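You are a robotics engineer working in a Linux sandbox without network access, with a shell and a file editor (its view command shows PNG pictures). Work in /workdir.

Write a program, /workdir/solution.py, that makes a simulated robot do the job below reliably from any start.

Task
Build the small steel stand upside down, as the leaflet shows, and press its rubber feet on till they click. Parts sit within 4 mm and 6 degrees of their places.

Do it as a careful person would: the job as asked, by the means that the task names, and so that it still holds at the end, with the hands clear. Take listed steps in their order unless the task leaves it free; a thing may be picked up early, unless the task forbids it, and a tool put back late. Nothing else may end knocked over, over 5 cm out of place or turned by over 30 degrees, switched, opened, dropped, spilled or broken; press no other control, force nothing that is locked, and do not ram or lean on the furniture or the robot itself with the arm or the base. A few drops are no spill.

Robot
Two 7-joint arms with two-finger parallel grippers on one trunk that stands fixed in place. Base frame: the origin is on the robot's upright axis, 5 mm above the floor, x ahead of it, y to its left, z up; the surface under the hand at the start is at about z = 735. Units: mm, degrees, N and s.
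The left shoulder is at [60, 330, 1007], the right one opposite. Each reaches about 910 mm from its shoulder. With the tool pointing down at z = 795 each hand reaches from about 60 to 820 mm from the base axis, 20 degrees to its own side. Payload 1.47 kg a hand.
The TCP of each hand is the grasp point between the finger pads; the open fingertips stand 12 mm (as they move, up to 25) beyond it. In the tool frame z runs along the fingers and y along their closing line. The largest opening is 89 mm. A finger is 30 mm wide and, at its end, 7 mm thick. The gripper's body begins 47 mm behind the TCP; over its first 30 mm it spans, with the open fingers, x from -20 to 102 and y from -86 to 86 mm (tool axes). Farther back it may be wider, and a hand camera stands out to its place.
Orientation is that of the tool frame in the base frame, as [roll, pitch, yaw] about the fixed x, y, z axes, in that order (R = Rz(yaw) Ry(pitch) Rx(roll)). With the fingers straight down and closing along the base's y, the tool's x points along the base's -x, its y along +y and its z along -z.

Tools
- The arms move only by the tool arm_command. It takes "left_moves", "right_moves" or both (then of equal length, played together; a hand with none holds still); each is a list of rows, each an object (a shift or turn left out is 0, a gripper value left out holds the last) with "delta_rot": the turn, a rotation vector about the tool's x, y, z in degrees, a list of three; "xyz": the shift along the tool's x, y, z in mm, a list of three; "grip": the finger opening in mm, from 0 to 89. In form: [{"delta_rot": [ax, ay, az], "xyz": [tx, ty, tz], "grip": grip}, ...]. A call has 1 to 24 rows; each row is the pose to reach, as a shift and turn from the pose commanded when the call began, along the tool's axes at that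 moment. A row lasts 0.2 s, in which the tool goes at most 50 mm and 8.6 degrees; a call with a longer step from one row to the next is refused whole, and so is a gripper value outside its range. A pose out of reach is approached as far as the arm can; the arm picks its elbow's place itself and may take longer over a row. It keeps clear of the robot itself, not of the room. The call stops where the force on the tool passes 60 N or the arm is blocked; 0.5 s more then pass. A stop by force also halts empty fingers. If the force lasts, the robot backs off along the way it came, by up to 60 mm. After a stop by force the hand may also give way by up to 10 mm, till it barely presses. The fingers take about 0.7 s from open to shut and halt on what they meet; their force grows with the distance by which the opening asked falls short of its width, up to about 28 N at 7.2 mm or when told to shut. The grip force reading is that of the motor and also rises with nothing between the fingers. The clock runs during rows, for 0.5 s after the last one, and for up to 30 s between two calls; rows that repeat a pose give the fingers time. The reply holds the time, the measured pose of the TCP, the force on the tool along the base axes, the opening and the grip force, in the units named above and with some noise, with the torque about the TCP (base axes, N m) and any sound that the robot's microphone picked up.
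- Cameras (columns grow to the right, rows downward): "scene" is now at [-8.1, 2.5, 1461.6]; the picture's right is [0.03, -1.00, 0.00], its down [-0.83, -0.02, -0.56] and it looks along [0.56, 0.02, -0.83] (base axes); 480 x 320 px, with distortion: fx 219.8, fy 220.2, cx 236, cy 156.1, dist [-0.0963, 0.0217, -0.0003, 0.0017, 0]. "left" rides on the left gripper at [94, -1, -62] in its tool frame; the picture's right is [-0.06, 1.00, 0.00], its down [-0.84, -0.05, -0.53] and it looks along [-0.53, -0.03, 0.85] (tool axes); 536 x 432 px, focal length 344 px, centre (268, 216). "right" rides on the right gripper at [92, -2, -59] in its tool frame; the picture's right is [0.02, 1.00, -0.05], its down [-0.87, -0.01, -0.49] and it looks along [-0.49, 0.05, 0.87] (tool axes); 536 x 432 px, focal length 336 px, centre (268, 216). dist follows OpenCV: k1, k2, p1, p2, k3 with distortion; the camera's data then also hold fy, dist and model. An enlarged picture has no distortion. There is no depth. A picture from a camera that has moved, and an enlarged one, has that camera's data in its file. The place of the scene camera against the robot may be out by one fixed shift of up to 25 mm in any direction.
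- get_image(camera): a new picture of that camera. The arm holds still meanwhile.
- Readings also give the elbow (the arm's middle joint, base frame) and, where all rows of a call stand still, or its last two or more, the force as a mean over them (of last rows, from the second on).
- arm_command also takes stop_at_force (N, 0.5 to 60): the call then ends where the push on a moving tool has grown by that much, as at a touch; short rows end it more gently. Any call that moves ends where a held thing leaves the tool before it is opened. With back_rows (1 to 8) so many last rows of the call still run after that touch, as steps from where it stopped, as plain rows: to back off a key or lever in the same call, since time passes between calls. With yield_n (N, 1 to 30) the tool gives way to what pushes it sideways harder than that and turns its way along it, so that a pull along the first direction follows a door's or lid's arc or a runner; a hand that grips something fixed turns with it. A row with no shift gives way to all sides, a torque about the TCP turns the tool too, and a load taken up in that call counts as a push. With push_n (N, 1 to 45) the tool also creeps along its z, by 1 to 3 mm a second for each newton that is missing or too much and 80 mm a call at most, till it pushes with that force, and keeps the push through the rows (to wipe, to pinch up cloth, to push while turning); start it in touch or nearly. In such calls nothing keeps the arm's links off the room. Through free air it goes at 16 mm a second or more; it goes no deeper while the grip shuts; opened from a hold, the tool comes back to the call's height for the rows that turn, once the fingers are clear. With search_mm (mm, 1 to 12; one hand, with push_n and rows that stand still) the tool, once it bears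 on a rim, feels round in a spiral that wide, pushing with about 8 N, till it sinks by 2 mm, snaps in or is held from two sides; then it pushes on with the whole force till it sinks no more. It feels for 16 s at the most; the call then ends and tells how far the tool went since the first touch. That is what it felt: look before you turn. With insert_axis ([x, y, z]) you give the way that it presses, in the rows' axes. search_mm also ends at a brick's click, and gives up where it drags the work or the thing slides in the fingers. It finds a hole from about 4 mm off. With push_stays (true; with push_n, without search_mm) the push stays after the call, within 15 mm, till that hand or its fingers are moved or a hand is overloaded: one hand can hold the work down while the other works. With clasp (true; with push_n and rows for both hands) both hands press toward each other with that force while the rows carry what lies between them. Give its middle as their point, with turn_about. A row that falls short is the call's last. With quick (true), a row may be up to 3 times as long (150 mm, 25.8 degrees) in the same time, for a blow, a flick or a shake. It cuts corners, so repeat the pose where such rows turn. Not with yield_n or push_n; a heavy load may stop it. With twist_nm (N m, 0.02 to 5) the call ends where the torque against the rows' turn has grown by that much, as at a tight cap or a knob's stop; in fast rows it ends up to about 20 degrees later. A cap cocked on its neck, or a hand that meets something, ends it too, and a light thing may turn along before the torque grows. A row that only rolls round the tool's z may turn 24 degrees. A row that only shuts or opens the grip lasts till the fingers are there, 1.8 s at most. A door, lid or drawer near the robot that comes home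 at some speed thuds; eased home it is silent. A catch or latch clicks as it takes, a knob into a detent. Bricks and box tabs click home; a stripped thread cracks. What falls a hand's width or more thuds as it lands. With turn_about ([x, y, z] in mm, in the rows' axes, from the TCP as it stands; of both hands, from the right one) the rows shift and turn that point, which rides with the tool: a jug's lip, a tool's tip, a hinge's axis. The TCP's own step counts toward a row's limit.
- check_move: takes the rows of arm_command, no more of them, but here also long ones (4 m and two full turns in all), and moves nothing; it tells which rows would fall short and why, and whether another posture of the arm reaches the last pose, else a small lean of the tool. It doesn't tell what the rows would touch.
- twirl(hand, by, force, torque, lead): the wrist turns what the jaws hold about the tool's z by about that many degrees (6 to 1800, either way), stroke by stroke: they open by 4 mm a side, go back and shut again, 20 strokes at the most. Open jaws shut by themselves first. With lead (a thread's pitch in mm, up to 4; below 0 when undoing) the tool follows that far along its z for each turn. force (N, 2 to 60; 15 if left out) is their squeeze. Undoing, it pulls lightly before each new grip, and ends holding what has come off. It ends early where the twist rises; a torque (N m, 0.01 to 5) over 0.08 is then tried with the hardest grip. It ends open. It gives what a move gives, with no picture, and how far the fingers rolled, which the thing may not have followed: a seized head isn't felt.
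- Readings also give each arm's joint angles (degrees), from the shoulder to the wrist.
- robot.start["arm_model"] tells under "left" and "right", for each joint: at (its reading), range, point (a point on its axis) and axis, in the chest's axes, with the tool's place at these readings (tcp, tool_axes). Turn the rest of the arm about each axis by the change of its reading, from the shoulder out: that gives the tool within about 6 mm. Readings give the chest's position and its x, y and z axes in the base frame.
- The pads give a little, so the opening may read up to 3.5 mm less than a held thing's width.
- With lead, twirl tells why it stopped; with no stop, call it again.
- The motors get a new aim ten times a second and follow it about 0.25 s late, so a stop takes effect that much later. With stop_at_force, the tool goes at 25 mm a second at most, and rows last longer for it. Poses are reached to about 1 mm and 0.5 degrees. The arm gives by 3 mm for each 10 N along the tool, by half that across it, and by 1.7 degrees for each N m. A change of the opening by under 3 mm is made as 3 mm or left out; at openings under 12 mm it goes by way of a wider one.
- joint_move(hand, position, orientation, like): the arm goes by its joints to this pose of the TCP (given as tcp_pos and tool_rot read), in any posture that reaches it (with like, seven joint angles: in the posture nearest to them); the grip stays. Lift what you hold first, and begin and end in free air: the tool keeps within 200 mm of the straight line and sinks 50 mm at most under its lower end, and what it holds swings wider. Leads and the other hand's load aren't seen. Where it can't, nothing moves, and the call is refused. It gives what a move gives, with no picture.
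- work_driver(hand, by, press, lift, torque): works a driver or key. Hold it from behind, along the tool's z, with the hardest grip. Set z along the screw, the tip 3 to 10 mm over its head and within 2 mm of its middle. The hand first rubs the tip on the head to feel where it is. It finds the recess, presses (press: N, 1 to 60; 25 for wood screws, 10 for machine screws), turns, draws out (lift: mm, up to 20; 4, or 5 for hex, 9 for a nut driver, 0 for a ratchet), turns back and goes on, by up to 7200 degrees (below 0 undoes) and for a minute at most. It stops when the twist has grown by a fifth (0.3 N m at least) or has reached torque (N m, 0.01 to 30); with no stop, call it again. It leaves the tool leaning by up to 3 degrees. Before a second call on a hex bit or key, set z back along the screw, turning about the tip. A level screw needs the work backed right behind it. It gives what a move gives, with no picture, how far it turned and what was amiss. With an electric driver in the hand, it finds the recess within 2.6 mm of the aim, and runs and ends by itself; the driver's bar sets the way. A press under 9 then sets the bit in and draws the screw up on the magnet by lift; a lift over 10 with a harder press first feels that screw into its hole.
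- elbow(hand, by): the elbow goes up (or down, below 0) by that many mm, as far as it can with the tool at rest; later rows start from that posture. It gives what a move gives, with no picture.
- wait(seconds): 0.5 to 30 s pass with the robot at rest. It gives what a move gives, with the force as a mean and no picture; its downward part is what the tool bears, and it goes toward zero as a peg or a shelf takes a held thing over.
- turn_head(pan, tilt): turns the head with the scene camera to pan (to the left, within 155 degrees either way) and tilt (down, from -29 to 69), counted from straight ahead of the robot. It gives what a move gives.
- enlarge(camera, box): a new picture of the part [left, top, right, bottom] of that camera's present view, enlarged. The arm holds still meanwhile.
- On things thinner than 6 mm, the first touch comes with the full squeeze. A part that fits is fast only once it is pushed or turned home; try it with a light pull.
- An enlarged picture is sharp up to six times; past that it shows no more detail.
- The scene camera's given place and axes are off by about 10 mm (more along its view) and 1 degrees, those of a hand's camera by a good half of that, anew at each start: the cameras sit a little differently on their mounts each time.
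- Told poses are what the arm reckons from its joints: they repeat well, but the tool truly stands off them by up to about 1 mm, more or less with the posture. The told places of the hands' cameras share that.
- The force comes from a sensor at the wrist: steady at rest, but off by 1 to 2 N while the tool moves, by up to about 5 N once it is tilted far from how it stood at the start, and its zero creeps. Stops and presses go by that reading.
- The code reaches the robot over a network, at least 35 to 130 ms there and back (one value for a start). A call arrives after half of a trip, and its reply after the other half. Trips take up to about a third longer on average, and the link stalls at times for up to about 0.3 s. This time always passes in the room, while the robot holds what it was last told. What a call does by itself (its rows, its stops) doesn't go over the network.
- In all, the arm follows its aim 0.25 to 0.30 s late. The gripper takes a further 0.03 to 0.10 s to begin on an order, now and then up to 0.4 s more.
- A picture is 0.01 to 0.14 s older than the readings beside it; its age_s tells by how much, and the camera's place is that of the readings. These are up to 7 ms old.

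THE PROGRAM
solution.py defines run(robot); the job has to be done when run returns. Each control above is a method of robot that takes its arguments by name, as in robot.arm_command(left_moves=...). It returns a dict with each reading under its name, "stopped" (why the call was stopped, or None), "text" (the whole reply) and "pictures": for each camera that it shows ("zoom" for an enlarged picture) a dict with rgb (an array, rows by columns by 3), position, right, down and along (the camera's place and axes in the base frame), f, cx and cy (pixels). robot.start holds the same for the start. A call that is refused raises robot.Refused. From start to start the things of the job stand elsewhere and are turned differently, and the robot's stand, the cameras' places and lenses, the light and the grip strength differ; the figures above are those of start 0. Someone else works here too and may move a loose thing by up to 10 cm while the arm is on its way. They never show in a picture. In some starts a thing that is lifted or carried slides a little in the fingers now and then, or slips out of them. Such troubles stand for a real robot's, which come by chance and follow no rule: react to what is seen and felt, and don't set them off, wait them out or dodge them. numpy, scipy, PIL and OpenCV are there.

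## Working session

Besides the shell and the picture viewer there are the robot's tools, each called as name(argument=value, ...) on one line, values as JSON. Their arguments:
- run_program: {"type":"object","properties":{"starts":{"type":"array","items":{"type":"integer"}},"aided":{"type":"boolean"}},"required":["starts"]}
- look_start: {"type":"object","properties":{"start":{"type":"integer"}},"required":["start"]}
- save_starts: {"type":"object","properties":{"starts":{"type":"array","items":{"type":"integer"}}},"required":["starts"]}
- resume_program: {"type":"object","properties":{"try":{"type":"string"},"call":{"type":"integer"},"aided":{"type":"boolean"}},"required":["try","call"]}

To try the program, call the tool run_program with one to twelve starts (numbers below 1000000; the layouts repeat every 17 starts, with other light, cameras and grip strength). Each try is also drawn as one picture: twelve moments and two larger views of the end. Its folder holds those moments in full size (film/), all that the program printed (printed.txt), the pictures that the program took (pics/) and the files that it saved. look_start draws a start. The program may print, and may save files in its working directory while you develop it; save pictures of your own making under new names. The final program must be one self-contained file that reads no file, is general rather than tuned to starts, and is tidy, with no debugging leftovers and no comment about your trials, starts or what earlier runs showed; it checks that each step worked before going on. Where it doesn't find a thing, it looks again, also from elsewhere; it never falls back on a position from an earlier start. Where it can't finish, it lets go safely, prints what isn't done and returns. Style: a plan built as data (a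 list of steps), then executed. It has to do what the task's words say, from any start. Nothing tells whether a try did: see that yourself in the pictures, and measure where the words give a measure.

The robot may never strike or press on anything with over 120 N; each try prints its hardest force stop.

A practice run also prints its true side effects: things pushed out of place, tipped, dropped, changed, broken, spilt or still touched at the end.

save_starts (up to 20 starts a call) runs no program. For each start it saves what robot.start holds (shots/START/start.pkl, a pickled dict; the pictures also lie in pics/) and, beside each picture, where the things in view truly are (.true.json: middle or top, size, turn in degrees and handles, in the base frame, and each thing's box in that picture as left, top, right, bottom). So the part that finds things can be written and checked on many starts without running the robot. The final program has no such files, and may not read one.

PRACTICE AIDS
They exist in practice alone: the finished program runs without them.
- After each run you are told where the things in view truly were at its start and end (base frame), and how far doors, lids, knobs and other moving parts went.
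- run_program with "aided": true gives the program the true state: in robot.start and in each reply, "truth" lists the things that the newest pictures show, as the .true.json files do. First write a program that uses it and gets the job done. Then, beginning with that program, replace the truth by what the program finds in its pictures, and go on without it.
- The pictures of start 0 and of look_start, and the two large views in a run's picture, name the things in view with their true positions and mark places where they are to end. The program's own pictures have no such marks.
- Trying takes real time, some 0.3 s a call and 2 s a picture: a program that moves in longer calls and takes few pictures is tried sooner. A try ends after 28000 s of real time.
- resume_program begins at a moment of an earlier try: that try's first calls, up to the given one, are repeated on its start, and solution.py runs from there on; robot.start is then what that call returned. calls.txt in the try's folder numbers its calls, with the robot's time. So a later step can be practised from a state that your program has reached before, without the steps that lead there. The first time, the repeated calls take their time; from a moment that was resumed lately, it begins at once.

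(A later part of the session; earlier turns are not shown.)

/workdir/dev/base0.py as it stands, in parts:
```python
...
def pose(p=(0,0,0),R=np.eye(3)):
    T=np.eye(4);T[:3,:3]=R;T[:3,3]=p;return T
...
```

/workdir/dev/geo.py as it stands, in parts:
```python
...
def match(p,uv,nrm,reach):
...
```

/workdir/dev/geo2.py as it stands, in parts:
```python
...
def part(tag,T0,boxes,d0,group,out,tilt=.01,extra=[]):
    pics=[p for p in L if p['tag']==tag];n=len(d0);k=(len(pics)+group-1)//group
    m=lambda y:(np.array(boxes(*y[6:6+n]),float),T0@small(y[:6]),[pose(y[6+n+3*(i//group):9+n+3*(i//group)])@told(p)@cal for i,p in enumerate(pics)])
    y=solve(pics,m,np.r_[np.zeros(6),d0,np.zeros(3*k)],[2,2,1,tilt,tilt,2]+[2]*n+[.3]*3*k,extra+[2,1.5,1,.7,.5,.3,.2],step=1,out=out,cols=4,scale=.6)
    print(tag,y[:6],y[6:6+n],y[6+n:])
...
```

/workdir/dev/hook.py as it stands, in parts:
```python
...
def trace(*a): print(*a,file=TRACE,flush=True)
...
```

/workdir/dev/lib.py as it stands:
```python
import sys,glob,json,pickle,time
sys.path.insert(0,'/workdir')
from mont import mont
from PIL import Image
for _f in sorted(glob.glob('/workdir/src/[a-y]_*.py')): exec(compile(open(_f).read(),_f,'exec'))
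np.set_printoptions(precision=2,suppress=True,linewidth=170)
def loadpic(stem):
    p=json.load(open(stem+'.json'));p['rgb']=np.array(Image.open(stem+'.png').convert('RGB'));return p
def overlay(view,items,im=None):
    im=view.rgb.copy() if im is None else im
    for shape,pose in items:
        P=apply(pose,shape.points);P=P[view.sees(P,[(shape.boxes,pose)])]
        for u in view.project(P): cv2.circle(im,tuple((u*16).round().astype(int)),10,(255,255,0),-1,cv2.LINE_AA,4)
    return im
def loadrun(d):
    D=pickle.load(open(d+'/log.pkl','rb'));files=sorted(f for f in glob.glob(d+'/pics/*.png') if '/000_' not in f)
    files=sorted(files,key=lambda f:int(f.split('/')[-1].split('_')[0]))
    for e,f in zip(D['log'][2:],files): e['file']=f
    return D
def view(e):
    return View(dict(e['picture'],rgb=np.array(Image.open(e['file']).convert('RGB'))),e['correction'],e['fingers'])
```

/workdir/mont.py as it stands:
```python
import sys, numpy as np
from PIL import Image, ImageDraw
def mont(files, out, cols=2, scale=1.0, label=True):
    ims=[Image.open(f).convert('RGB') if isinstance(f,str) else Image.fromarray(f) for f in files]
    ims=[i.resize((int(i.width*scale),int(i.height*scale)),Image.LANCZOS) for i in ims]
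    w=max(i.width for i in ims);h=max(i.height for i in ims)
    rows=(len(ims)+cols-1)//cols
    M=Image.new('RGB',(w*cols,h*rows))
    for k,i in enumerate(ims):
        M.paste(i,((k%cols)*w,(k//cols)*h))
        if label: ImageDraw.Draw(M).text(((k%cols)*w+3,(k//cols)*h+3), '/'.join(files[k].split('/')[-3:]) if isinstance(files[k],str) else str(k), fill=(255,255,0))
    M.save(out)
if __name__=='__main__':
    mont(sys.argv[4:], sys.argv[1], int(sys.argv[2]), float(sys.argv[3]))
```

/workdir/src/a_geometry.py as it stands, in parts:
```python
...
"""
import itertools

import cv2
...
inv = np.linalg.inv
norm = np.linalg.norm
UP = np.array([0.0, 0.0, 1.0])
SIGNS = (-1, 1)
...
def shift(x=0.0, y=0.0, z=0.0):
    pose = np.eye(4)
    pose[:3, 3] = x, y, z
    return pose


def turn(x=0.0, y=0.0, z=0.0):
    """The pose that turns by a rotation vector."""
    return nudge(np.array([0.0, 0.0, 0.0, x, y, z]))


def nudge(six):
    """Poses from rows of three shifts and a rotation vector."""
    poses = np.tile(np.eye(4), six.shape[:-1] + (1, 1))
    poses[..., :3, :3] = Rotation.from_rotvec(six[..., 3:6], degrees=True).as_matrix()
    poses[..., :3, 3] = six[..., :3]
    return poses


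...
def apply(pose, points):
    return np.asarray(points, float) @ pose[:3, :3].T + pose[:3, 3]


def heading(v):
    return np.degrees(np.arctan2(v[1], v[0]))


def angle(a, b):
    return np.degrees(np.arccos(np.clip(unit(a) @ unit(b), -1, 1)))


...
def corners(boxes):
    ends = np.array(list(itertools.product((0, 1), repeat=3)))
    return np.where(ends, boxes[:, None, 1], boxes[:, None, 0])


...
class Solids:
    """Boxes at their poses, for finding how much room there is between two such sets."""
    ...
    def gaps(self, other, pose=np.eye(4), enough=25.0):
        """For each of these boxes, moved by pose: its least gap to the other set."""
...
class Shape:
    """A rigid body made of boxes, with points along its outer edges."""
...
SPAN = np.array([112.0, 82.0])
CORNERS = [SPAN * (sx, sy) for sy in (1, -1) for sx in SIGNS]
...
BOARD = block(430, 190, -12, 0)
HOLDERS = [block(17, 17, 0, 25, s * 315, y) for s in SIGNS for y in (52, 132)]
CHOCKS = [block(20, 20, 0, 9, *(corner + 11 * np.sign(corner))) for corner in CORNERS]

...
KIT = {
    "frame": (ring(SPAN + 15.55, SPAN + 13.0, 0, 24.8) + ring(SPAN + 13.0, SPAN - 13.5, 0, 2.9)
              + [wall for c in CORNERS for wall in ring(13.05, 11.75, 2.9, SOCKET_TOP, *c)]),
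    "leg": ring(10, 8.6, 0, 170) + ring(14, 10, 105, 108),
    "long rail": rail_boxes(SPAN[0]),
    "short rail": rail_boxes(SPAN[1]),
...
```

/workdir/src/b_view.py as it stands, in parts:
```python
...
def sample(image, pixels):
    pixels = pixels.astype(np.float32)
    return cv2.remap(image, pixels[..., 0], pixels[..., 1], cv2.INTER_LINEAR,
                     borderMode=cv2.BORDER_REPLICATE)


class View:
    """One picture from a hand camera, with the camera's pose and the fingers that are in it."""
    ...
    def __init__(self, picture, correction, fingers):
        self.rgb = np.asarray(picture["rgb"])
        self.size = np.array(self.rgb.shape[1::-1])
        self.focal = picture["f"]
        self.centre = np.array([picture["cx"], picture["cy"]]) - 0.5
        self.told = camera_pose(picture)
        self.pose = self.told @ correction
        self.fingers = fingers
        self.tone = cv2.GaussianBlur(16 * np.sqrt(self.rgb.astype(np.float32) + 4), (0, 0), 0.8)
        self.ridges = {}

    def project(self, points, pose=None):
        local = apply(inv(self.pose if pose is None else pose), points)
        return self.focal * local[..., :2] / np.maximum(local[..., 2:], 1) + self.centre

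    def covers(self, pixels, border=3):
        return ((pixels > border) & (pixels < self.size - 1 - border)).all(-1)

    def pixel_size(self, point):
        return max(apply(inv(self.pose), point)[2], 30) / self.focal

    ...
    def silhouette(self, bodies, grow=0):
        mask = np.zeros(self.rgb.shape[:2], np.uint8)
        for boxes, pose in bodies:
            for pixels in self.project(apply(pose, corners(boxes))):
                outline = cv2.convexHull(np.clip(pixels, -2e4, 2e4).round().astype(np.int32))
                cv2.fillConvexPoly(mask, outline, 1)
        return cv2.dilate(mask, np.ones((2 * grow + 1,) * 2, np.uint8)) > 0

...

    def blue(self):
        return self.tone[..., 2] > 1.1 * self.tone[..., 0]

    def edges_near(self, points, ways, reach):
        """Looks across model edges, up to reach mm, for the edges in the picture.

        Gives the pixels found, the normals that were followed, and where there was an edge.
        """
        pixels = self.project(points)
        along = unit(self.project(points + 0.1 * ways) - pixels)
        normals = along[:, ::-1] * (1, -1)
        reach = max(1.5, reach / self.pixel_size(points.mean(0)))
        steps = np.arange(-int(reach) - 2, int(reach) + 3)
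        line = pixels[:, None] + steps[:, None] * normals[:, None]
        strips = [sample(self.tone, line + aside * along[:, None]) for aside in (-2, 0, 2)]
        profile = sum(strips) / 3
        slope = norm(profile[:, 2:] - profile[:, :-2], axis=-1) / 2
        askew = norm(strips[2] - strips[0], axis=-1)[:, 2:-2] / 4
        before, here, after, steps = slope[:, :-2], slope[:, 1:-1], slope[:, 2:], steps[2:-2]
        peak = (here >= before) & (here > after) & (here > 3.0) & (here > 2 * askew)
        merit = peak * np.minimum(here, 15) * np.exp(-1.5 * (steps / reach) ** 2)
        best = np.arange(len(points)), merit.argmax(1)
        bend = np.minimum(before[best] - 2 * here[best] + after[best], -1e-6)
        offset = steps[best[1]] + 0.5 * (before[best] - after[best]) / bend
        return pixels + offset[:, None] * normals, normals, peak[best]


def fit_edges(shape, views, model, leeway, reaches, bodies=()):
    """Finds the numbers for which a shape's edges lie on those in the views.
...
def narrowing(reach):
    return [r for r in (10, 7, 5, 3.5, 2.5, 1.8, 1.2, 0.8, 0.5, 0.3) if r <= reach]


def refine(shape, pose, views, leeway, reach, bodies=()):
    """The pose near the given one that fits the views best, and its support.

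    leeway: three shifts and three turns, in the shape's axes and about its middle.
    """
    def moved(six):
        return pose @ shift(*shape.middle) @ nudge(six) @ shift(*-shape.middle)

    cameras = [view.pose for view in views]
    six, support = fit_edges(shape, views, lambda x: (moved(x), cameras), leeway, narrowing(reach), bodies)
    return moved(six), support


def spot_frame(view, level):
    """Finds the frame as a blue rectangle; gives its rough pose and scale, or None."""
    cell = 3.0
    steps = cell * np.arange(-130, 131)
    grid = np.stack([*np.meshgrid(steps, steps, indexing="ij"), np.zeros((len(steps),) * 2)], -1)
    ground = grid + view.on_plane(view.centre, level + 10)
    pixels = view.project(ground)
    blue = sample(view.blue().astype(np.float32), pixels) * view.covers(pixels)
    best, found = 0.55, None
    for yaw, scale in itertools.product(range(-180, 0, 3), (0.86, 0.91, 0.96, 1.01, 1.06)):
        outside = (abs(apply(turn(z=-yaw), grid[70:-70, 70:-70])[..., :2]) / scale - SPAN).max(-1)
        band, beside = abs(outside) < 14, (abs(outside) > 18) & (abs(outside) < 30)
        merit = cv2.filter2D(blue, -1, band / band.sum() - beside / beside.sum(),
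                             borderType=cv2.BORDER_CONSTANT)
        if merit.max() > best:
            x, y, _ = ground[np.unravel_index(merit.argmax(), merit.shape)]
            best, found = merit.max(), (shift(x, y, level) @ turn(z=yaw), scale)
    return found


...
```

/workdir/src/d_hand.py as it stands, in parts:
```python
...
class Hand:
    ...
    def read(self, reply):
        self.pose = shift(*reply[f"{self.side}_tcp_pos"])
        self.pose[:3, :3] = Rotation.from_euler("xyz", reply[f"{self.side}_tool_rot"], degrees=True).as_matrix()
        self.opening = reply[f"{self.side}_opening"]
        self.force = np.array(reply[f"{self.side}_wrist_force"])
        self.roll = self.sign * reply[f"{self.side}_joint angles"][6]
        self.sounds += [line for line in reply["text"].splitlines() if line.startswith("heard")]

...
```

View /workdir/runs/011_start18/film.png

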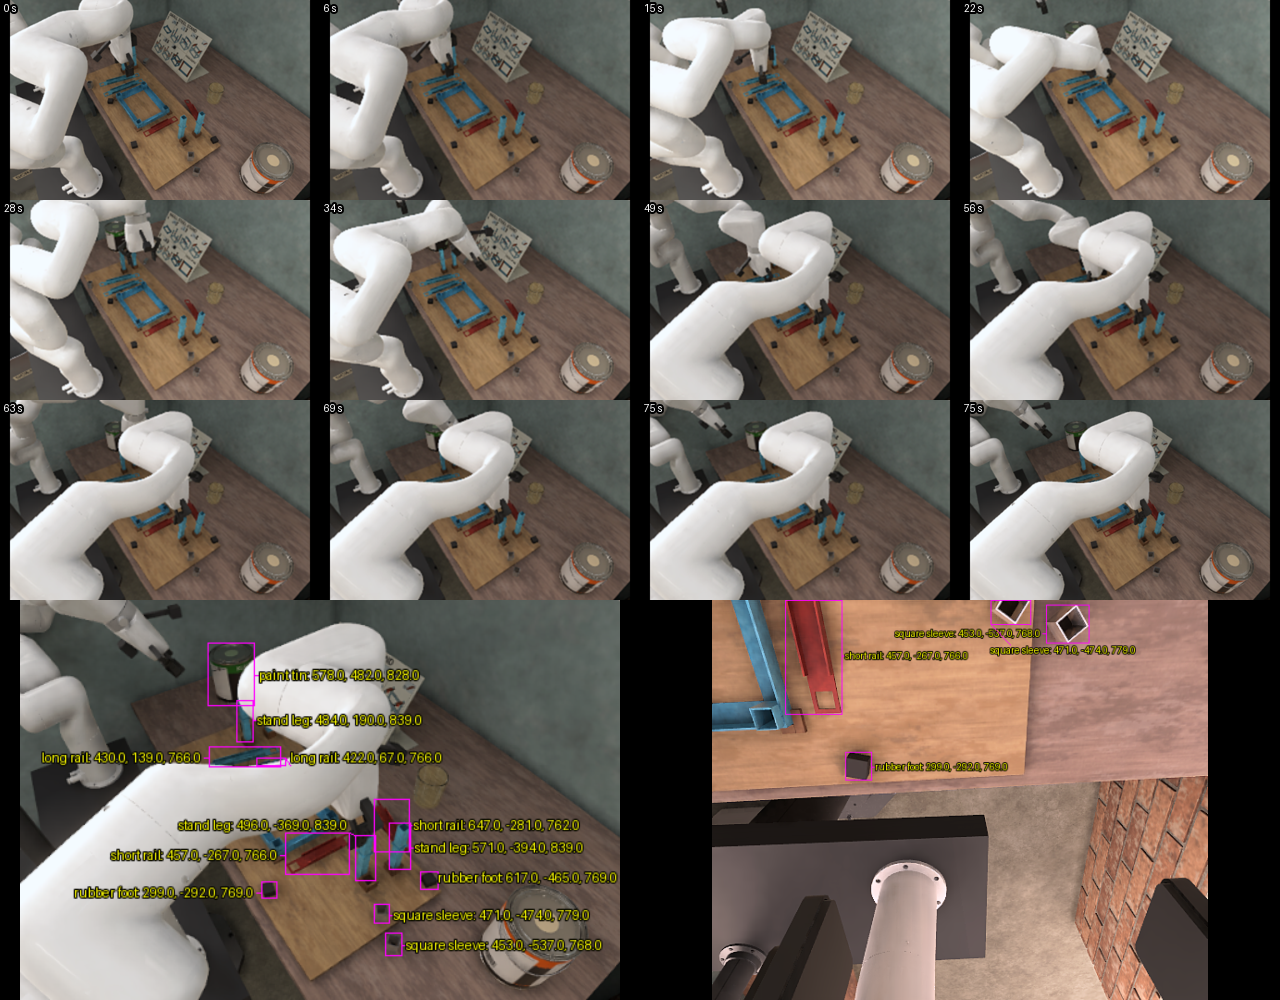

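```bash
cd /workdir && cat > dev/fk.py <<'E'
from lib import *
import re
S=pickle.load(open('/workdir/shots/18/start.pkl','rb'))
def fk(side,q):
    M=S['arm_model'][side];T=np.eye(4);P=[]
    for at,p,a,x in zip(M['at'],M['point'],M['axis'],q):
        P.append(apply(T,p)+S['chest position'])
        T=T@shift(*p)@turn(*(np.array(a)*(x-at)))@shift(*-np.array(p))
    return np.array(P+[apply(T,M['tcp'])+S['chest position']])
if __name__=='__main__':
  for r in sys.argv[1:]:
    for l in open(r+'/trace.txt'):
        m=re.match(r'\s+([lr]) t=(\S+).* q \[(.*?)\] (est \S+ \S+ \S+)',l)
        if m:
            q=np.array(m[3].split(),float);P=fk({'l':'left','r':'right'}[m[1]],q)
            if P[3][0]<-60 or abs(P[3][1])>480: print(r[-7:],m[1],m[2],'elbow',P[3].round(),'wrist',P[5].round(),'tcp',P[7].round(),m[4])
E
cd dev; python3 fk.py ../runs/011_start18 ../runs/011_start24 ../runs/011_start25; python3 ../mont.py ../pics/m1.png 2 1 ../runs/011_start18/film/11_75s.png ../runs/011_start18/pics/000_scene.png
```

```text
start18 r 32.6 elbow [ -47. -488. 1236.] wrist [ 164. -210. 1277.] tcp [ 319. -176. 1073.] est b73 r73 d309
start18 r 38.1 elbow [-146. -501. 1137.] wrist [ 144. -347. 1261.] tcp [ 322. -336. 1074.] est b68 r38 d256
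start18 r 39.7 elbow [-171. -498. 1090.] wrist [ 140. -479. 1252.] tcp [ 323. -496. 1071.] est b59 r-33 d278
start18 r 41.5 elbow [ -26. -529. 1211.] wrist [ 320. -494. 1258.] tcp [ 504. -500. 1078.] est b40 r-9 d374
start18 r 43.4 elbow [ -15. -519. 1224.] wrist [ 306. -447. 1347.] tcp [ 381. -421. 1101.] est b86 r-16 d424
start18 l 72.2 elbow [  53.  516. 1240.] wrist [ 194.  195. 1268.] tcp [ 333.  120. 1064.] est b61 r62 d309
start18 l 74.7 elbow [   6.  589. 1144.] wrist [ 176.  303. 1259.] tcp [ 330.  228. 1065.] est b62 r41 d257
start24 r 34.1 elbow [ -70. -414. 1261.] wrist [ 160. -148. 1254.] tcp [ 315. -118. 1050.] est b71 r83 d327
start24 r 40.1 elbow [-163. -448. 1165.] wrist [ 138. -284. 1243.] tcp [ 317. -272. 1057.] est b72 r59 d247
start24 r 41.9 elbow [-193. -468. 1082.] wrist [ 125. -454. 1230.] tcp [ 316. -439. 1056.] est b66 r-50 d248
start24 r 43.9 elbow [ -38. -496. 1234.] wrist [ 311. -461. 1230.] tcp [ 497. -439. 1052.] est b39 r-25 d346
start24 l 69.5 elbow [ -77.  393. 1264.] wrist [ 123.  104. 1243.] tcp [ 277.   34. 1048.] est b65 r81 d337
start24 l 75.5 elbow [-169.  455. 1151.] wrist [ 102.  246. 1231.] tcp [ 278.  197. 1048.] est b75 r67 d242
start24 l 77.3 elbow [-208.  452. 1048.] wrist [  87.  377. 1222.] tcp [ 273.  355. 1045.] est b77 r-65 d234
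start24 l 79.3 elbow [ -76.  444. 1246.] wrist [ 269.  385. 1220.] tcp [ 452.  361. 1039.] est b39 r-7 d296
start25 r 40.1 elbow [-123. -396. 1232.] wrist [ 206. -272. 1225.] tcp [ 384. -266. 1038.] est b54 r49 d267
start25 r 42.0 elbow [-154. -396. 1203.] wrist [ 197. -406. 1218.] tcp [ 380. -427. 1037.] est b46 r-3 d256
start25 l 76.9 elbow [ -65.  452. 1248.] wrist [ 203.  225. 1240.] tcp [ 364.  199. 1040.] est b60 r65 d292
start25 l 78.8 elbow [-137.  487. 1166.] wrist [ 185.  364. 1236.] tcp [ 367.  355. 1052.] est b53 r22 d247
```

View /workdir/pics/m1.png

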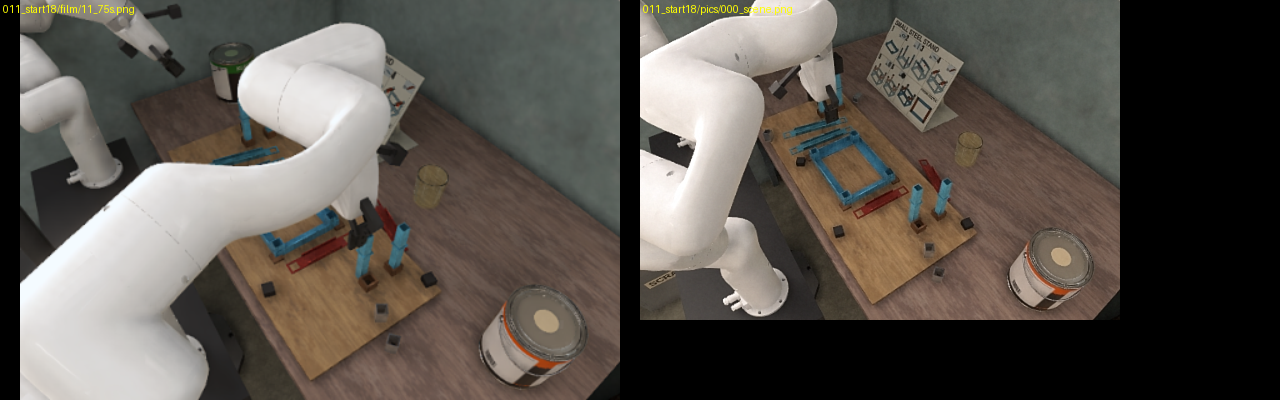

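```bash
cd /workdir/dev && cat > truth.py <<'E'
TRUTH={9:dict(sleeve=[(602,409,768),(719,-395,779),(611,-420,779),(723,330,779)],foot=[(579,290,769),(422,-52,769),(414,-238,769),(674,327,769)]),
18:dict(sleeve=[(650,211,761),(453,-537,768),(471,-474,779),(264,172,779)],foot=[(507,261,769),(617,-465,769),(299,-292,769),(314,5,769)]),
20:dict(sleeve=[(480,130,766),(468,-216,766),(411,-278,766),(593,351,766)],foot=[(371,225,756),(611,-458,745),(656,-273,756),(391,-25,756)]),
24:dict(sleeve=[(281,187,775),(625,-306,757),(300,-253,775),(375,405,764)],foot=[(492,338,765),(260,-64,765),(405,-437,765),(422,379,758)]),
25:dict(sleeve=[(676,68,766),(589,-397,766),(506,323,766),(355,-281,766)],foot=[(354,348,756),(692,-356,752),(616,-173,756),(572,407,749)]),
32:dict(sleeve=[(683,425,753),(582,-451,760),(500,-295,771),(453,72,771)],foot=[(734,75,762),(392,-148,760),(434,-112,762),(398,252,762)])}
E
cat > t4.py <<'E'
from lib import *
from truth import *
ims=[]
for n,P in [(24,(625,-306,757)),(24,(400,390,760)),(32,(683,425,753)),(32,(410,-130,760)),(25,(692,-356,752)),(25,(572,407,749)),(18,(650,211,761))]:
    D=loadrun(glob.glob(f'../runs/01[01]_start{n}')[0]);k=0
    for e in D['log']:
        if e['tag']=='survey' and k<3:
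            v=view(e);u=v.project(np.array(P,float))
            if v.covers(u,15):
                k+=1;ims.append(cv2.resize(cv2.getRectSubPix(v.rgb,(110,110),tuple(u)),None,fx=2,fy=2,interpolation=cv2.INTER_CUBIC))
mont(ims,'/workdir/pics/m1.png',7,1)
E
python3 t4.py
```

```text
(no output)
```

View /workdir/pics/m1.png

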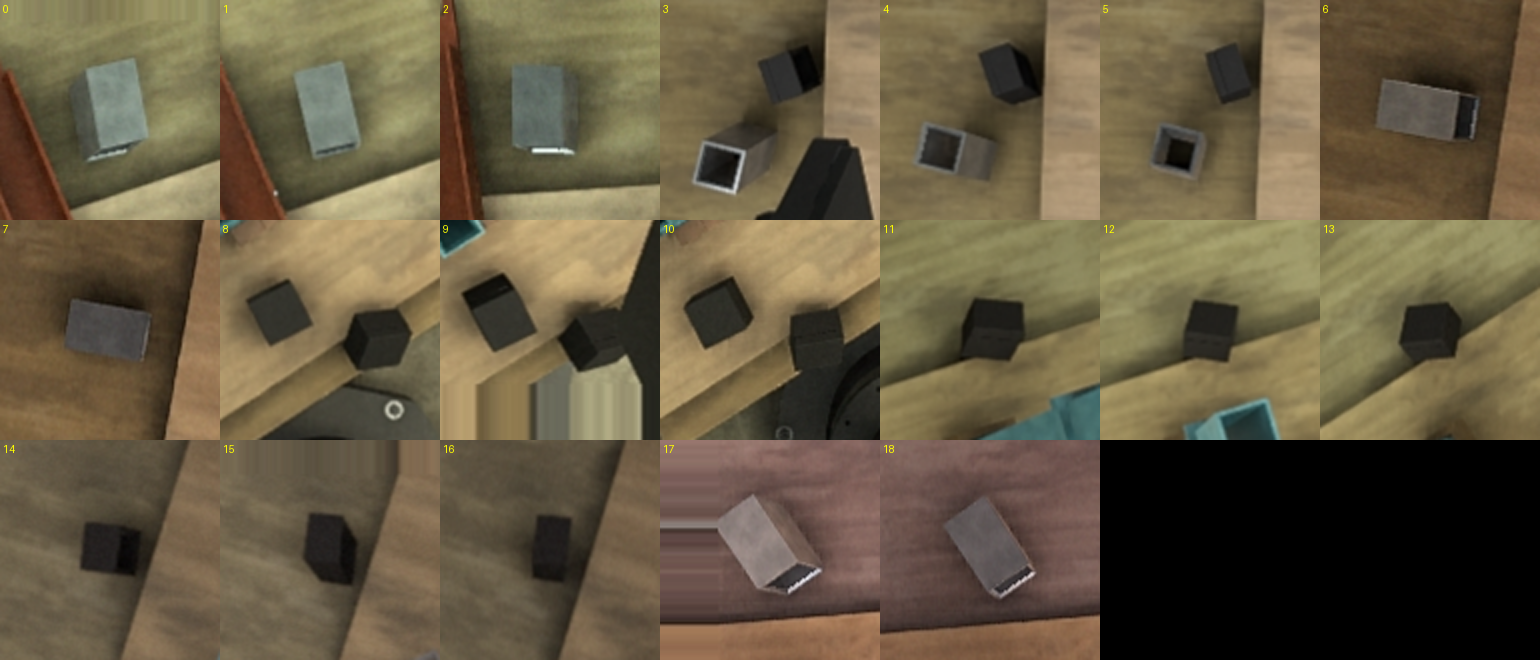

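```bash
cd /workdir && python3 - <<'E'
s=open('src/b_view.py').read()
s=s.replace("""        self.ridges = {}
""","""        self.ridge_maps = {}
""")
a=s.index("    def blue(self):"); b=s.index("    def edges_near")
s=s[:a]+'''    @functools.cached_property
    def colours(self):
        """For each of the kit's colours, how much each pixel looks like it (0 to 1)."""
        coarse = cv2.medianBlur(np.ascontiguousarray(self.rgb[2::4, 2::4]), 25)
        around = 16 * np.sqrt(cv2.resize(coarse, tuple(self.size)).astype(np.float32) + 4)
        red, green, blue = np.log(self.tone / around).transpose(2, 0, 1)
        bluish = (np.log(self.tone[..., 2] / self.tone[..., 0]) - 0.07) / 0.06
        reddish = (red - green - 0.08) / 0.08
        dark = (150 - self.tone.max(-1)) / 25
        odd = np.hypot(red - green, blue - green) / 0.05 + abs(green) / 0.25 - 0.6
        grey = np.minimum(odd, np.minimum(1 - reddish, 2 - bluish))
        return {name: np.clip(likeness, 0, 1) for name, likeness in
                (("blue", bluish), ("red", reddish), ("black", np.minimum(dark, odd)), ("grey", grey))}

    def ridges(self, width):
        """For each direction: how clear an edge runs that way within width pixels (0 to 1)."""
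        if width not in self.ridge_maps:
            dx, dy = (cv2.Sobel(self.tone, cv2.CV_32F, *order, scale=1 / 8) for order in ((1, 0), (0, 1)))
            doubled = ((dy - 1j * dx) ** 2).sum(-1)
            clear = np.clip((np.sqrt(abs(doubled)) - 2.5) / 6, 0, 1)
            disc = cv2.getStructuringElement(cv2.MORPH_ELLIPSE, (2 * width - 1,) * 2)
            layers = []
            for k in range(self.DIRECTIONS):
                match = np.clip(3 * np.cos(np.angle(doubled) - 2 * np.pi * k / self.DIRECTIONS) - 1.6, 0, 1)
                layers.append(cv2.GaussianBlur(cv2.dilate(clear * match, disc), (0, 0), 0.5 * width))
            self.ridge_maps[width] = (255 * np.array(layers)).astype(np.uint8)
        return self.ridge_maps[width]

'''+s[b:]
a=s.index("def refine("); b=s.index("def spot_frame")
s=s[:a]+'''def refine(shape, pose, views, leeway, reach, bodies=(), axes=None):
    """The pose near the given one that fits the views best, and its support.

    leeway: three shifts and three turns in the given axes, else in the base's, at the shape's middle.
    """
    axes = shift(*apply(pose, shape.middle)) if axes is None else axes
    within, cameras = inv(axes) @ pose, [view.pose for view in views]
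    six, support = fit_edges(shape, views, lambda x: (axes @ nudge(x) @ within, cameras),
                             leeway, narrowing(reach), bodies)
    return axes @ nudge(six) @ within, support


def scan(shape, turns, middles, views, covered, step, keep):
    """Tries each turn at each of its places for the shape's middle; gives the best few poses.

    covered holds a mask for each view of the pixels that show other things.
    """
    points = ((shape.points[shape.few] - shape.middle) @ turns[:, :3, :3].transpose(0, 2, 1))
    ways = shape.ways[shape.few] @ turns[:, :3, :3].transpose(0, 2, 1)
    centre = middles.mean((0, 1))
    total, count = np.zeros(middles.shape[:2]), np.full(middles.shape[:2], 10.0)
    for view, mask in zip(views, covered):
        toward_eye = (view.pose[:3, 3] - centre) @ turns[:, :3, :3]
        shown = shape.few_shown[(toward_eye @ Shape.SIGHT_LINES.T).argmax(1)]
        along = view.project(centre + points + ways) - view.project(centre + points)
        direction = np.rint(heading(along.T).T / 180 * View.DIRECTIONS).astype(int) % View.DIRECTIONS
        local = (apply(inv(view.pose), middles).astype(np.float32)[:, :, None]
                 + (points @ view.pose[:3, :3]).astype(np.float32)[:, None])
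        zoom = view.focal / np.maximum(local[..., 2], 1)
        column, row = (np.clip((local[..., k] * zoom + float(view.centre[k] + 0.5)).astype(np.int32),
                               0, view.size[k] - 1) for k in (0, 1))
        counted = shown[:, None] & np.pad(~mask[1:-1, 1:-1], 1)[row, column]
        ridges = view.ridges(int(np.ceil(0.55 * step / view.pixel_size(centre))))
        total += (ridges[direction[:, None], row, column] * counted).sum(-1)
        count += counted.sum(-1)
    merit = total / count
    return [shift(*middles[k, merit[k].argmax()]) @ turns[k] @ shift(*-shape.middle)
            for k in np.argsort(-merit.max(1))[:keep]]


'''+s[b:]
s=s.replace('view.blue().astype(np.float32)','view.colours["blue"]')
open('src/b_view.py','w').write(s)
s=open('src/a_geometry.py').read()
s=s.replace("import itertools\n","import functools\nimport itertools\n")
open('src/a_geometry.py','w').write(s)
E
cat > dev/t5.py <<'E'
from lib import *
def wire(im,v,bodies,k,col=(255,255,0)):
    for boxes,T in bodies:
        for c in v.project(apply(T,corners(boxes))):
            c=(c+.5)*k
            for i,j in itertools.combinations(range(8),2):
                if bin(i^j).count('1')==1: cv2.line(im,tuple(c[i].astype(int)),tuple(c[j].astype(int)),col,1)
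D=loadrun('../runs/010_start9');F,s=D['F'],D['s'];ims=[]
for n,P in [(9,(315,92,10)),(11,(315,60,10)),(10,(315,92,10)),(3,(125,95,5)),(4,(-125,-95,5)),(11,(125,-95,5))]:
    v=view(D['log'][n]);k=4;im=cv2.resize(v.rgb,None,fx=k,fy=k,interpolation=cv2.INTER_CUBIC)
    wire(im,v,[(np.array(HOLDERS+CHOCKS)*s,F)],k)
    ims.append(cv2.getRectSubPix(im,(400,400),tuple(k*v.project(apply(F,np.array(P)*s)))))
mont(ims,'/workdir/pics/m1.png',3,1)
E
cd dev; python3 t5.py
```

```text
(no output)
```

View /workdir/pics/m1.png

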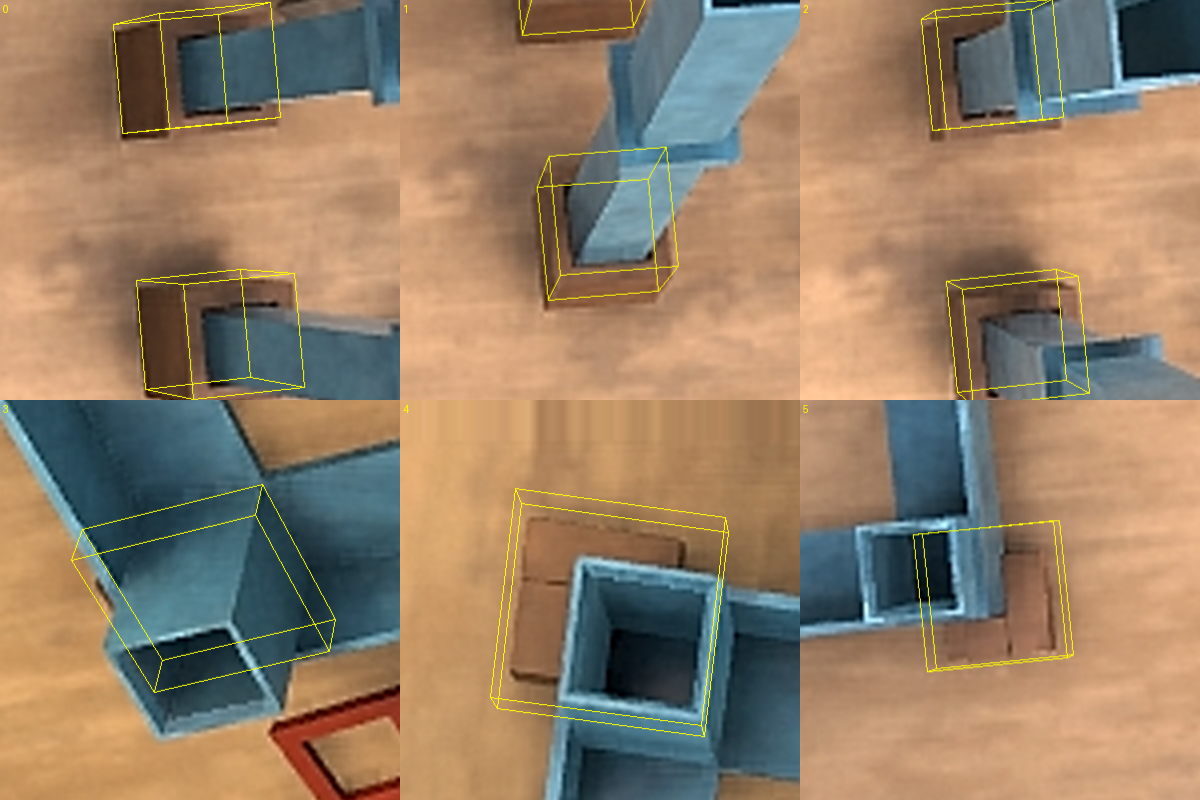

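```bash
cd /workdir && sed -i 's/for y in (52, 132)/for y in (50, 130)/; s/block(20, 20, 0, 9, \*/block(17.5, 17.5, 0, 8, */' src/a_geometry.py && cat >> src/a_geometry.py <<'E'
COLOUR = {"leg": "blue", "long rail": "blue", "short rail": "red", "foot": "black", "sleeve": "grey"}
SEATS = {
    "leg": [(*corner, 2.9, 0) for corner in CORNERS],
    "long rail": [(0, s * SPAN[1], 110.9, 0) for s in (1, -1)],
    "short rail": [(s * SPAN[0], 0, 113.9, 90) for s in SIGNS],
    "sleeve": [(*corner, 116.9, 0) for corner in CORNERS],
    "foot": [(*corner, 158.0, 0) for corner in CORNERS],
}
E
cat > src/c_bench.py <<'E'


# ---------------------------------------------------------------------------- the bench

FLAT = [4, 4, 2, 0.7, 0.7, 5]
LOOSE = [4, 4, 3, 6, 6, 6]


class Part:
    def __init__(self, kind, shape, pose):
        self.kind, self.shape, self.pose = kind, shape, pose
        self.seat = None

    @property
    def middle(self):
        return apply(self.pose, self.shape.middle)

    @property
    def body(self):
        return self.shape.boxes, self.pose

    @property
    def upright(self):
        return self.pose[2, 2] > 0.999


class Bench:
    """What is known of the board, the frame on it and the parts."""

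    CELL = 3.0

    def __init__(self, frame, scale):
        self.frame, self.scale, self.level = frame, scale, frame[2, 3]
        self.shapes = {kind: Shape(np.array(boxes) * scale, 2.5 if kind in ("sleeve", "foot") else 4.0)
                       for kind, boxes in KIT.items()}
        self.board = np.array([BOARD]) * scale
        self.fixtures = [(np.array(boxes) * scale, frame) for boxes in (KIT["frame"], HOLDERS, CHOCKS)]
        self.parts = []
        x, y = np.meshgrid(np.arange(-660, 661, self.CELL), np.arange(-390, 391, self.CELL), indexing="ij")
        self.grid = apply(frame, np.stack([x, y, 0 * x], -1))

    def seat(self, kind, number):
        *place, yaw = SEATS[kind][number]
        return self.frame @ shift(*np.array(place) * self.scale) @ turn(z=yaw)

    def bodies(self, without=None):
        return self.fixtures + [part.body for part in self.parts if part is not without]

    def screens(self, without=None):
        return self.bodies(without) + [(self.board - (0, 0, 1.5), self.frame)]

    def beyond_board(self, points):
        """How far points lie outside the board's ends and outside its sides."""
        return abs(apply(inv(self.frame), points)[..., :2]) - self.board[0, 1, :2]

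    def ground(self, points, inset=0.0):
        return self.level + self.board[0, 0, 2] * (self.beyond_board(points).max(-1) > -inset)

    def rested(self, shape, orientation, places):
        """Where the shape's middle comes to lie when it is lowered at each of the places."""
        edge = apply(orientation, shape.points[::5] - shape.middle)
        edge = edge[edge[:, 2] < edge[:, 2].min() + 12]
        height = (self.ground(places[:, None] + edge, inset=2.0) - edge[:, 2]).max(1)
        return np.column_stack([places[:, :2], height])

    def patches(self, kind, views, covered):
        """Spots where the kit's colour fills the part's outline: (merit, place, yaw, stance)."""
        shape, spots = self.shapes[kind], []
        for stance in [np.eye(4)] + [turn(y=90)] * ("rail" not in kind):
            size = abs(stance[:3, :3] @ shape.size)
            plane = self.grid + UP * max(size[2] / 2 - 4, size[2] - 25)
            total, count = np.zeros(plane.shape[:2]), np.full(plane.shape[:2], 0.3)
            for view, mask in zip(views, covered):
                pixels = view.project(plane)
                seen = view.covers(pixels) * sample((~mask).astype(np.float32), pixels)
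                total += seen * sample(view.colours[COLOUR[kind]], pixels)
                count += seen
            cells = int((norm(size[:2]) / 2 + 15) / self.CELL)
            around = np.mgrid[-cells:cells + 1, -cells:cells + 1].transpose(1, 2, 0) * self.CELL
            yaws, merits = np.arange(0, 180, 3 if size[0] > 100 else 30), []
            for yaw in yaws:
                outside = (abs(around @ turn(z=yaw)[:2, :2]) - size[:2] / 2).max(-1)
                inside, beside = outside < 0, (outside > 4) & (outside < 12)
                merits.append(cv2.filter2D((total / count).astype(np.float32), -1,
                                           inside / inside.sum() - 0.8 * beside / beside.sum()))
            merit, best_yaw = np.max(merits, 0), yaws[np.argmax(merits, 0)]
            peaks = (merit > 0.25) & (merit >= cv2.dilate(merit, np.ones((11, 11), np.uint8)))
            spots += [(m, place, yaw + heading(self.frame[:, 0]), stance)
                      for m, place, yaw in zip(merit[peaks], self.grid[peaks], best_yaw[peaks])]
        return sorted(spots, key=lambda spot: -spot[0])

    def match(self, kind, views, covered, place, yaw, stance):
        """The best fit of a part that rests near a spot, flat or tipped over the board's edge."""
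        shape = self.shapes[kind]
        length, width, _ = abs(stance[:3, :3] @ shape.size)
        yaws = yaw + (np.arange(-3, 4, 1.5) if length > 100 else np.arange(0, 90 if length == width else 180, 9))
        beyond = self.beyond_board(place)
        tilts = [0]
        if abs(beyond.max()) < 0.6 * length:
            tilts += [5, 10, 20, 30] if length > 100 else [20, 38]
        outward = self.frame[:3, beyond.argmax()]
        hinge = np.cross(UP, outward) * np.sign(outward @ (place - self.frame[:3, 3]))
        turns = np.array([turn(*hinge * tilt) @ turn(z=each) @ stance for tilt in tilts for each in yaws])
        places = place + np.mgrid[-12:13:3, -12:13:3, 0:1].reshape(3, -1).T
        middles = np.array([self.rested(shape, each, places) for each in turns])
        near = [k for k, view in enumerate(views)
                if view.covers(view.project(place), -shape.radius / view.pixel_size(place))]
        views, covered = [views[k] for k in near], [covered[k] for k in near]
        fits = [refine(shape, pose, views, LOOSE if len(tilts) > 1 else FLAT, 3.5, self.screens())
                for pose in scan(shape, turns, middles, views, covered, 3.0, 1)]
        return max(fits, key=lambda fit: fit[1])

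    def colour_share(self, part, views, covered):
        masks = [view.silhouette([part.body]) & ~mask for view, mask in zip(views, covered)]
        likeness = np.concatenate([view.colours[COLOUR[part.kind]][mask] for view, mask in zip(views, masks)])
        return likeness.sum() / (len(likeness) + 100)
E
cat > dev/t6.py <<'E'
from lib import *
from truth import *
for n in map(int,sys.argv[1:]):
    D=loadrun(glob.glob(f'../runs/01[01]_start{n}')[0]);V=[view(e) for e in D['log'] if e['tag']=='survey']
    t=time.time();B=Bench(D['F'],D['s']);print('start',n,time.time()-t)
    for kind in COLOUR:
        t=time.time();cov=[v.silhouette(B.bodies()+[v.fingers],2) for v in V]
        sp=B.patches(kind,V,cov);t1=time.time();out=[]
        for m,place,yaw,st in sp[:24]:
            pose,sup=B.match(kind,V,cov,place,yaw,st);p=Part(kind,B.shapes[kind],pose)
            out.append((sup,B.colour_share(p,V,cov),m,p))
        out.sort(key=lambda o:-o[0]-.3*o[1]);k=0;txt=[]
        for sup,col,m,p in out:
            dup=any(norm(q.middle-p.middle)<20 for q in B.parts)
            if not dup:
                k+=1
                if k<=len(SEATS[kind]): B.parts.append(p)
                if k>len(SEATS[kind])+1: break
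            err=min(norm(p.middle-x) for x in TRUTH[n][kind]) if kind in TRUTH[n] else 0
            txt.append(f"d{sup:.2f}" if dup else f"[s{sup:.2f} c{col:.2f} m{m:.2f} t{angle(p.pose[:3,2],UP):.0f} e{err:.0f}]")
        print(kind,len(sp),f'{t1-t:.1f}+{time.time()-t1:.1f}s',*txt)
E
cd dev; python3 t6.py 9 24 32
```

```text
start 9 0.7245335578918457
leg 26 0.7+1.6s [s0.70 c0.84 m0.61 t0 e0] [s0.50 c0.85 m0.58 t1 e0] [s0.49 c0.85 m0.67 t0 e0] [s0.49 c0.79 m0.58 t0 e0] [s0.34 c0.96 m0.85 t90 e0]
long rail 2 0.5+0.2s [s0.63 c0.88 m0.74 t1 e0] [s0.61 c0.89 m0.76 t1 e0]
short rail 4 0.4+0.5s [s0.68 c0.88 m0.71 t5 e0] [s0.61 c0.91 m0.77 t1 e0] [s0.28 c0.77 m0.68 t1 e0]
foot 67 0.2+1.0s [s0.77 c0.54 m0.54 t1 e1] [s0.72 c0.68 m0.68 t1 e1] [s0.56 c0.82 m0.88 t1 e2] [s0.57 c0.74 m0.80 t0 e2] d0.46 [s0.52 c0.43 m0.39 t0 e377] d0.40 d0.31 d0.31
sleeve 200 0.2+1.9s [s0.53 c0.92 m0.75 t0 e2] [s0.42 c0.78 m0.55 t0 e461] [s0.40 c0.73 m0.60 t88 e121] [s0.37 c0.78 m0.54 t101 e7] d0.37 [s0.34 c0.72 m0.58 t98 e180]
start 24 0.6827287673950195
leg 23 0.6+1.5s [s0.75 c0.86 m0.71 t0 e0] [s0.71 c0.87 m0.65 t0 e0] [s0.71 c0.86 m0.58 t0 e0] [s0.72 c0.84 m0.55 t0 e0] [s0.52 c0.93 m0.82 t83 e0]
long rail 3 0.4+0.4s [s0.76 c0.89 m0.80 t1 e0] [s0.70 c0.85 m0.78 t13 e0] [s0.37 c0.58 m0.49 t1 e0]
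short rail 3 0.4+0.3s [s0.74 c0.82 m0.65 t5 e0] [s0.72 c0.89 m0.70 t6 e0] [s0.20 c0.51 m0.42 t1 e0]
foot 60 0.2+1.0s [s0.82 c0.81 m0.85 t1 e2] [s0.76 c0.88 m0.91 t0 e1] [s0.80 c0.71 m0.76 t1 e1] [s0.73 c0.92 m0.75 t90 e1] d0.59 d0.55 [s0.54 c0.62 m0.63 t90 e228] d0.47 d0.42
sleeve 176 0.2+1.4s [s0.78 c0.96 m0.69 t90 e2] [s0.55 c0.95 m0.73 t1 e2] [s0.56 c0.91 m0.70 t0 e2] [s0.44 c0.71 m0.57 t90 e225] [s0.34 c0.90 m0.55 t90 e292]
start 32 0.6802713871002197
leg 28 0.6+1.4s [s0.80 c0.86 m0.63 t0 e0] [s0.71 c0.82 m0.57 t0 e0] [s0.66 c0.81 m0.51 t0 e0] [s0.66 c0.78 m0.55 t0 e0] [s0.28 c0.98 m0.84 t90 e0]
long rail 12 0.4+0.5s [s0.85 c0.89 m0.78 t0 e0] [s0.78 c0.88 m0.79 t0 e0] [s0.14 c0.30 m0.28 t0 e0]
short rail 7 0.4+0.8s [s0.75 c0.77 m0.70 t0 e0] [s0.73 c0.67 m0.59 t0 e0] [s0.31 c0.79 m0.52 t2 e0]
foot 81 0.2+0.9s [s0.83 c0.83 m0.78 t2 e1] [s0.80 c0.83 m0.78 t42 e1] [s0.79 c0.84 m0.88 t0 e1] [s0.72 c0.90 m0.83 t1 e1] d0.57 d0.50 d0.44 [s0.59 c0.30 m0.46 t91 e369]
sleeve 207 0.2+1.2s [s0.71 c0.91 m0.59 t90 e0] [s0.66 c0.88 m0.53 t90 e287] [s0.62 c0.89 m0.72 t1 e0] [s0.49 c0.95 m0.79 t1 e1] d0.45 d0.44 d0.39 [s0.45 c0.63 m0.55 t0 e348] d0.36
```

```bash
cd /workdir && python3 - <<'E'
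s=open('src/c_bench.py').read()
s=s.replace("""            peaks = (merit > 0.25)""","""            merit -= self.unlikely(self.grid).astype(np.float32)
            peaks = (merit > 0.25)""")
s=s.replace("""    def ground(self""","""    def unlikely(self, points):
        \"\"\"A handicap for finds that lie far from the board.\"\"\"
        return np.clip(self.beyond_board(points).max(-1) - 70, 0, None) / 500

    def ground(self""")
s=s.replace("""        fits = [refine(shape, pose, views, LOOSE if len(tilts) > 1 else FLAT, 3.5, self.screens())
                for pose in scan(shape, turns, middles, views, covered, 3.0, 1)]
        return max(fits, key=lambda fit: fit[1])
""","""        pose = scan(shape, turns, middles, views, covered, 3.0)
        return refine(shape, pose, views, LOOSE if len(tilts) > 1 else FLAT, 3.5, self.screens())
""")
open('src/c_bench.py','w').write(s)
s=open('src/b_view.py').read()
s=s.replace("covered, step, keep):","covered, step):").replace("gives the best few poses","gives the best pose")
s=s.replace("""    merit = total / count
    return [shift(*middles[k, merit[k].argmax()]) @ turns[k] @ shift(*-shape.middle)
            for k in np.argsort(-merit.max(1))[:keep]]
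""","""    best = np.unravel_index((total / count).argmax(), total.shape)
    return shift(*middles[best]) @ turns[best[0]] @ shift(*-shape.middle)
""")
open('src/b_view.py','w').write(s)
s=open('dev/t6.py').read()
s=s.replace("sp[:24]","sp[:50]").replace("-o[0]-.3*o[1]","-o[0]-.4*o[1]+B.unlikely(o[3].middle)").replace("dup=any(norm(q.middle-p.middle)<20 for q in B.parts)","dup=any(Solids([(q.shape.hull,q.pose)]).gaps(Solids([(p.shape.hull,p.pose)]))[0]<-5 for q in B.parts)")
s=s.replace("e{err:.0f}]","e{err:.0f} b{B.beyond_board(p.middle).max():.0f}]").replace("txt.append(f\"d{sup:.2f}\" if dup else","(lambda x:None if dup else txt.append(x))(")
s=s.replace("        print(kind","        if kind in('foot','sleeve'): print(kind")
open('dev/t6.py','w').write(s)
E
cd dev; python3 t6.py 9 18 20 24 25 32
```

```text
start 9 0.7339692115783691
foot 52 0.2+1.9s [s0.72 c0.68 m0.68 t1 e1 b-1] [s0.77 c0.54 m0.54 t1 e1 b-4] [s0.56 c0.82 m0.88 t1 e2 b-35] [s0.57 c0.74 m0.80 t0 e2 b-78] [s0.43 c0.30 m0.31 t90 e347 b-36]
sleeve 157 0.2+3.8s [s0.59 c0.87 m0.53 t0 e1 b-26] [s0.53 c0.92 m0.75 t0 e2 b43] [s0.55 c0.81 m0.50 t1 e1 b-27] [s0.36 c0.83 m0.49 t92 e63 b-17] [s0.34 c0.72 m0.58 t98 e180 b-20]
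start 18 0.7088375091552734
foot 52 0.2+1.7s [s0.65 c0.88 m0.83 t0 e1 b-37] [s0.57 c0.63 m0.63 t0 e3 b-49] [s0.49 c0.63 m0.66 t2 e2 b-8] [s0.60 c0.35 m0.35 t0 e1 b-31] [s0.31 c0.83 m0.51 t0 e147 b77]
sleeve 167 0.2+2.5s [s0.72 c0.82 m0.55 t89 e2 b35] [s0.49 c0.63 m0.71 t1 e2 b35] [s0.42 c0.72 m0.46 t1 e2 b-28] [s0.26 c0.92 m0.52 t90 e297 b76] [s0.27 c0.72 m0.47 t90 e85 b70]
start 20 0.7175977230072021
foot 50 0.2+2.0s [s0.91 c0.66 m0.67 t1 e1 b-21] [s0.80 c0.89 m0.89 t0 e1 b-17] [s0.80 c0.87 m0.88 t0 e0 b-86] [s0.79 c0.82 m0.77 t0 e0 b24] [s0.55 c0.30 m0.33 t91 e247 b-24]
sleeve 151 0.2+3.6s [s0.63 c0.92 m0.59 t1 e1 b-23] [s0.59 c0.89 m0.75 t1 e1 b-86] [s0.58 c0.89 m0.62 t0 e2 b-25] [s0.33 c0.87 m0.52 t90 e30 b-120] [s0.32 c0.83 m0.45 t1 e24 b-118]
start 24 0.7038521766662598
foot 49 0.2+1.9s [s0.82 c0.81 m0.85 t1 e2 b-30] [s0.76 c0.88 m0.91 t0 e1 b-21] [s0.73 c0.92 m0.75 t90 e1 b20] [s0.80 c0.71 m0.76 t1 e1 b-3] [s0.54 c0.62 m0.63 t90 e228 b54]
sleeve 145 0.2+3.4s [s0.78 c0.96 m0.69 t90 e2 b40] [s0.55 c0.95 m0.73 t1 e2 b46] [s0.56 c0.91 m0.70 t0 e2 b-69] [s0.44 c0.71 m0.57 t90 e225 b54] [s0.36 c0.77 m0.54 t90 e92 b22]
start 25 0.7563481330871582
foot 68 0.2+1.9s [s0.77 c0.89 m0.89 t0 e1 b-65] [s0.74 c0.91 m0.84 t34 e1 b11] [s0.69 c0.95 m0.69 t91 e1 b22] [s0.72 c0.87 m0.84 t0 e1 b-35] [s0.54 c0.83 m0.44 t90 e510 b131]
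sleeve 142 0.2+3.7s [s0.57 c0.92 m0.69 t1 e1 b-38] [s0.55 c0.90 m0.66 t2 e1 b-6] [s0.54 c0.76 m0.57 t1 e1 b-41] [s0.49 c0.82 m0.65 t2 e1 b-61] [s0.45 c0.80 m0.43 t90 e327 b103]
start 32 0.6992545127868652
foot 58 0.2+1.8s [s0.83 c0.83 m0.78 t2 e1 b-0] [s0.80 c0.83 m0.78 t42 e1 b9] [s0.79 c0.84 m0.88 t0 e1 b-32] [s0.72 c0.90 m0.83 t1 e1 b-17] [s0.43 c0.59 m0.48 t91 e322 b10]
sleeve 152 0.2+3.3s [s0.71 c0.91 m0.59 t90 e0 b38] [s0.62 c0.89 m0.72 t1 e0 b-97] [s0.49 c0.95 m0.79 t1 e1 b42] [s0.51 c0.76 m0.49 t92 e14 b-65] [s0.44 c0.93 m0.45 t98 e319 b19]
```

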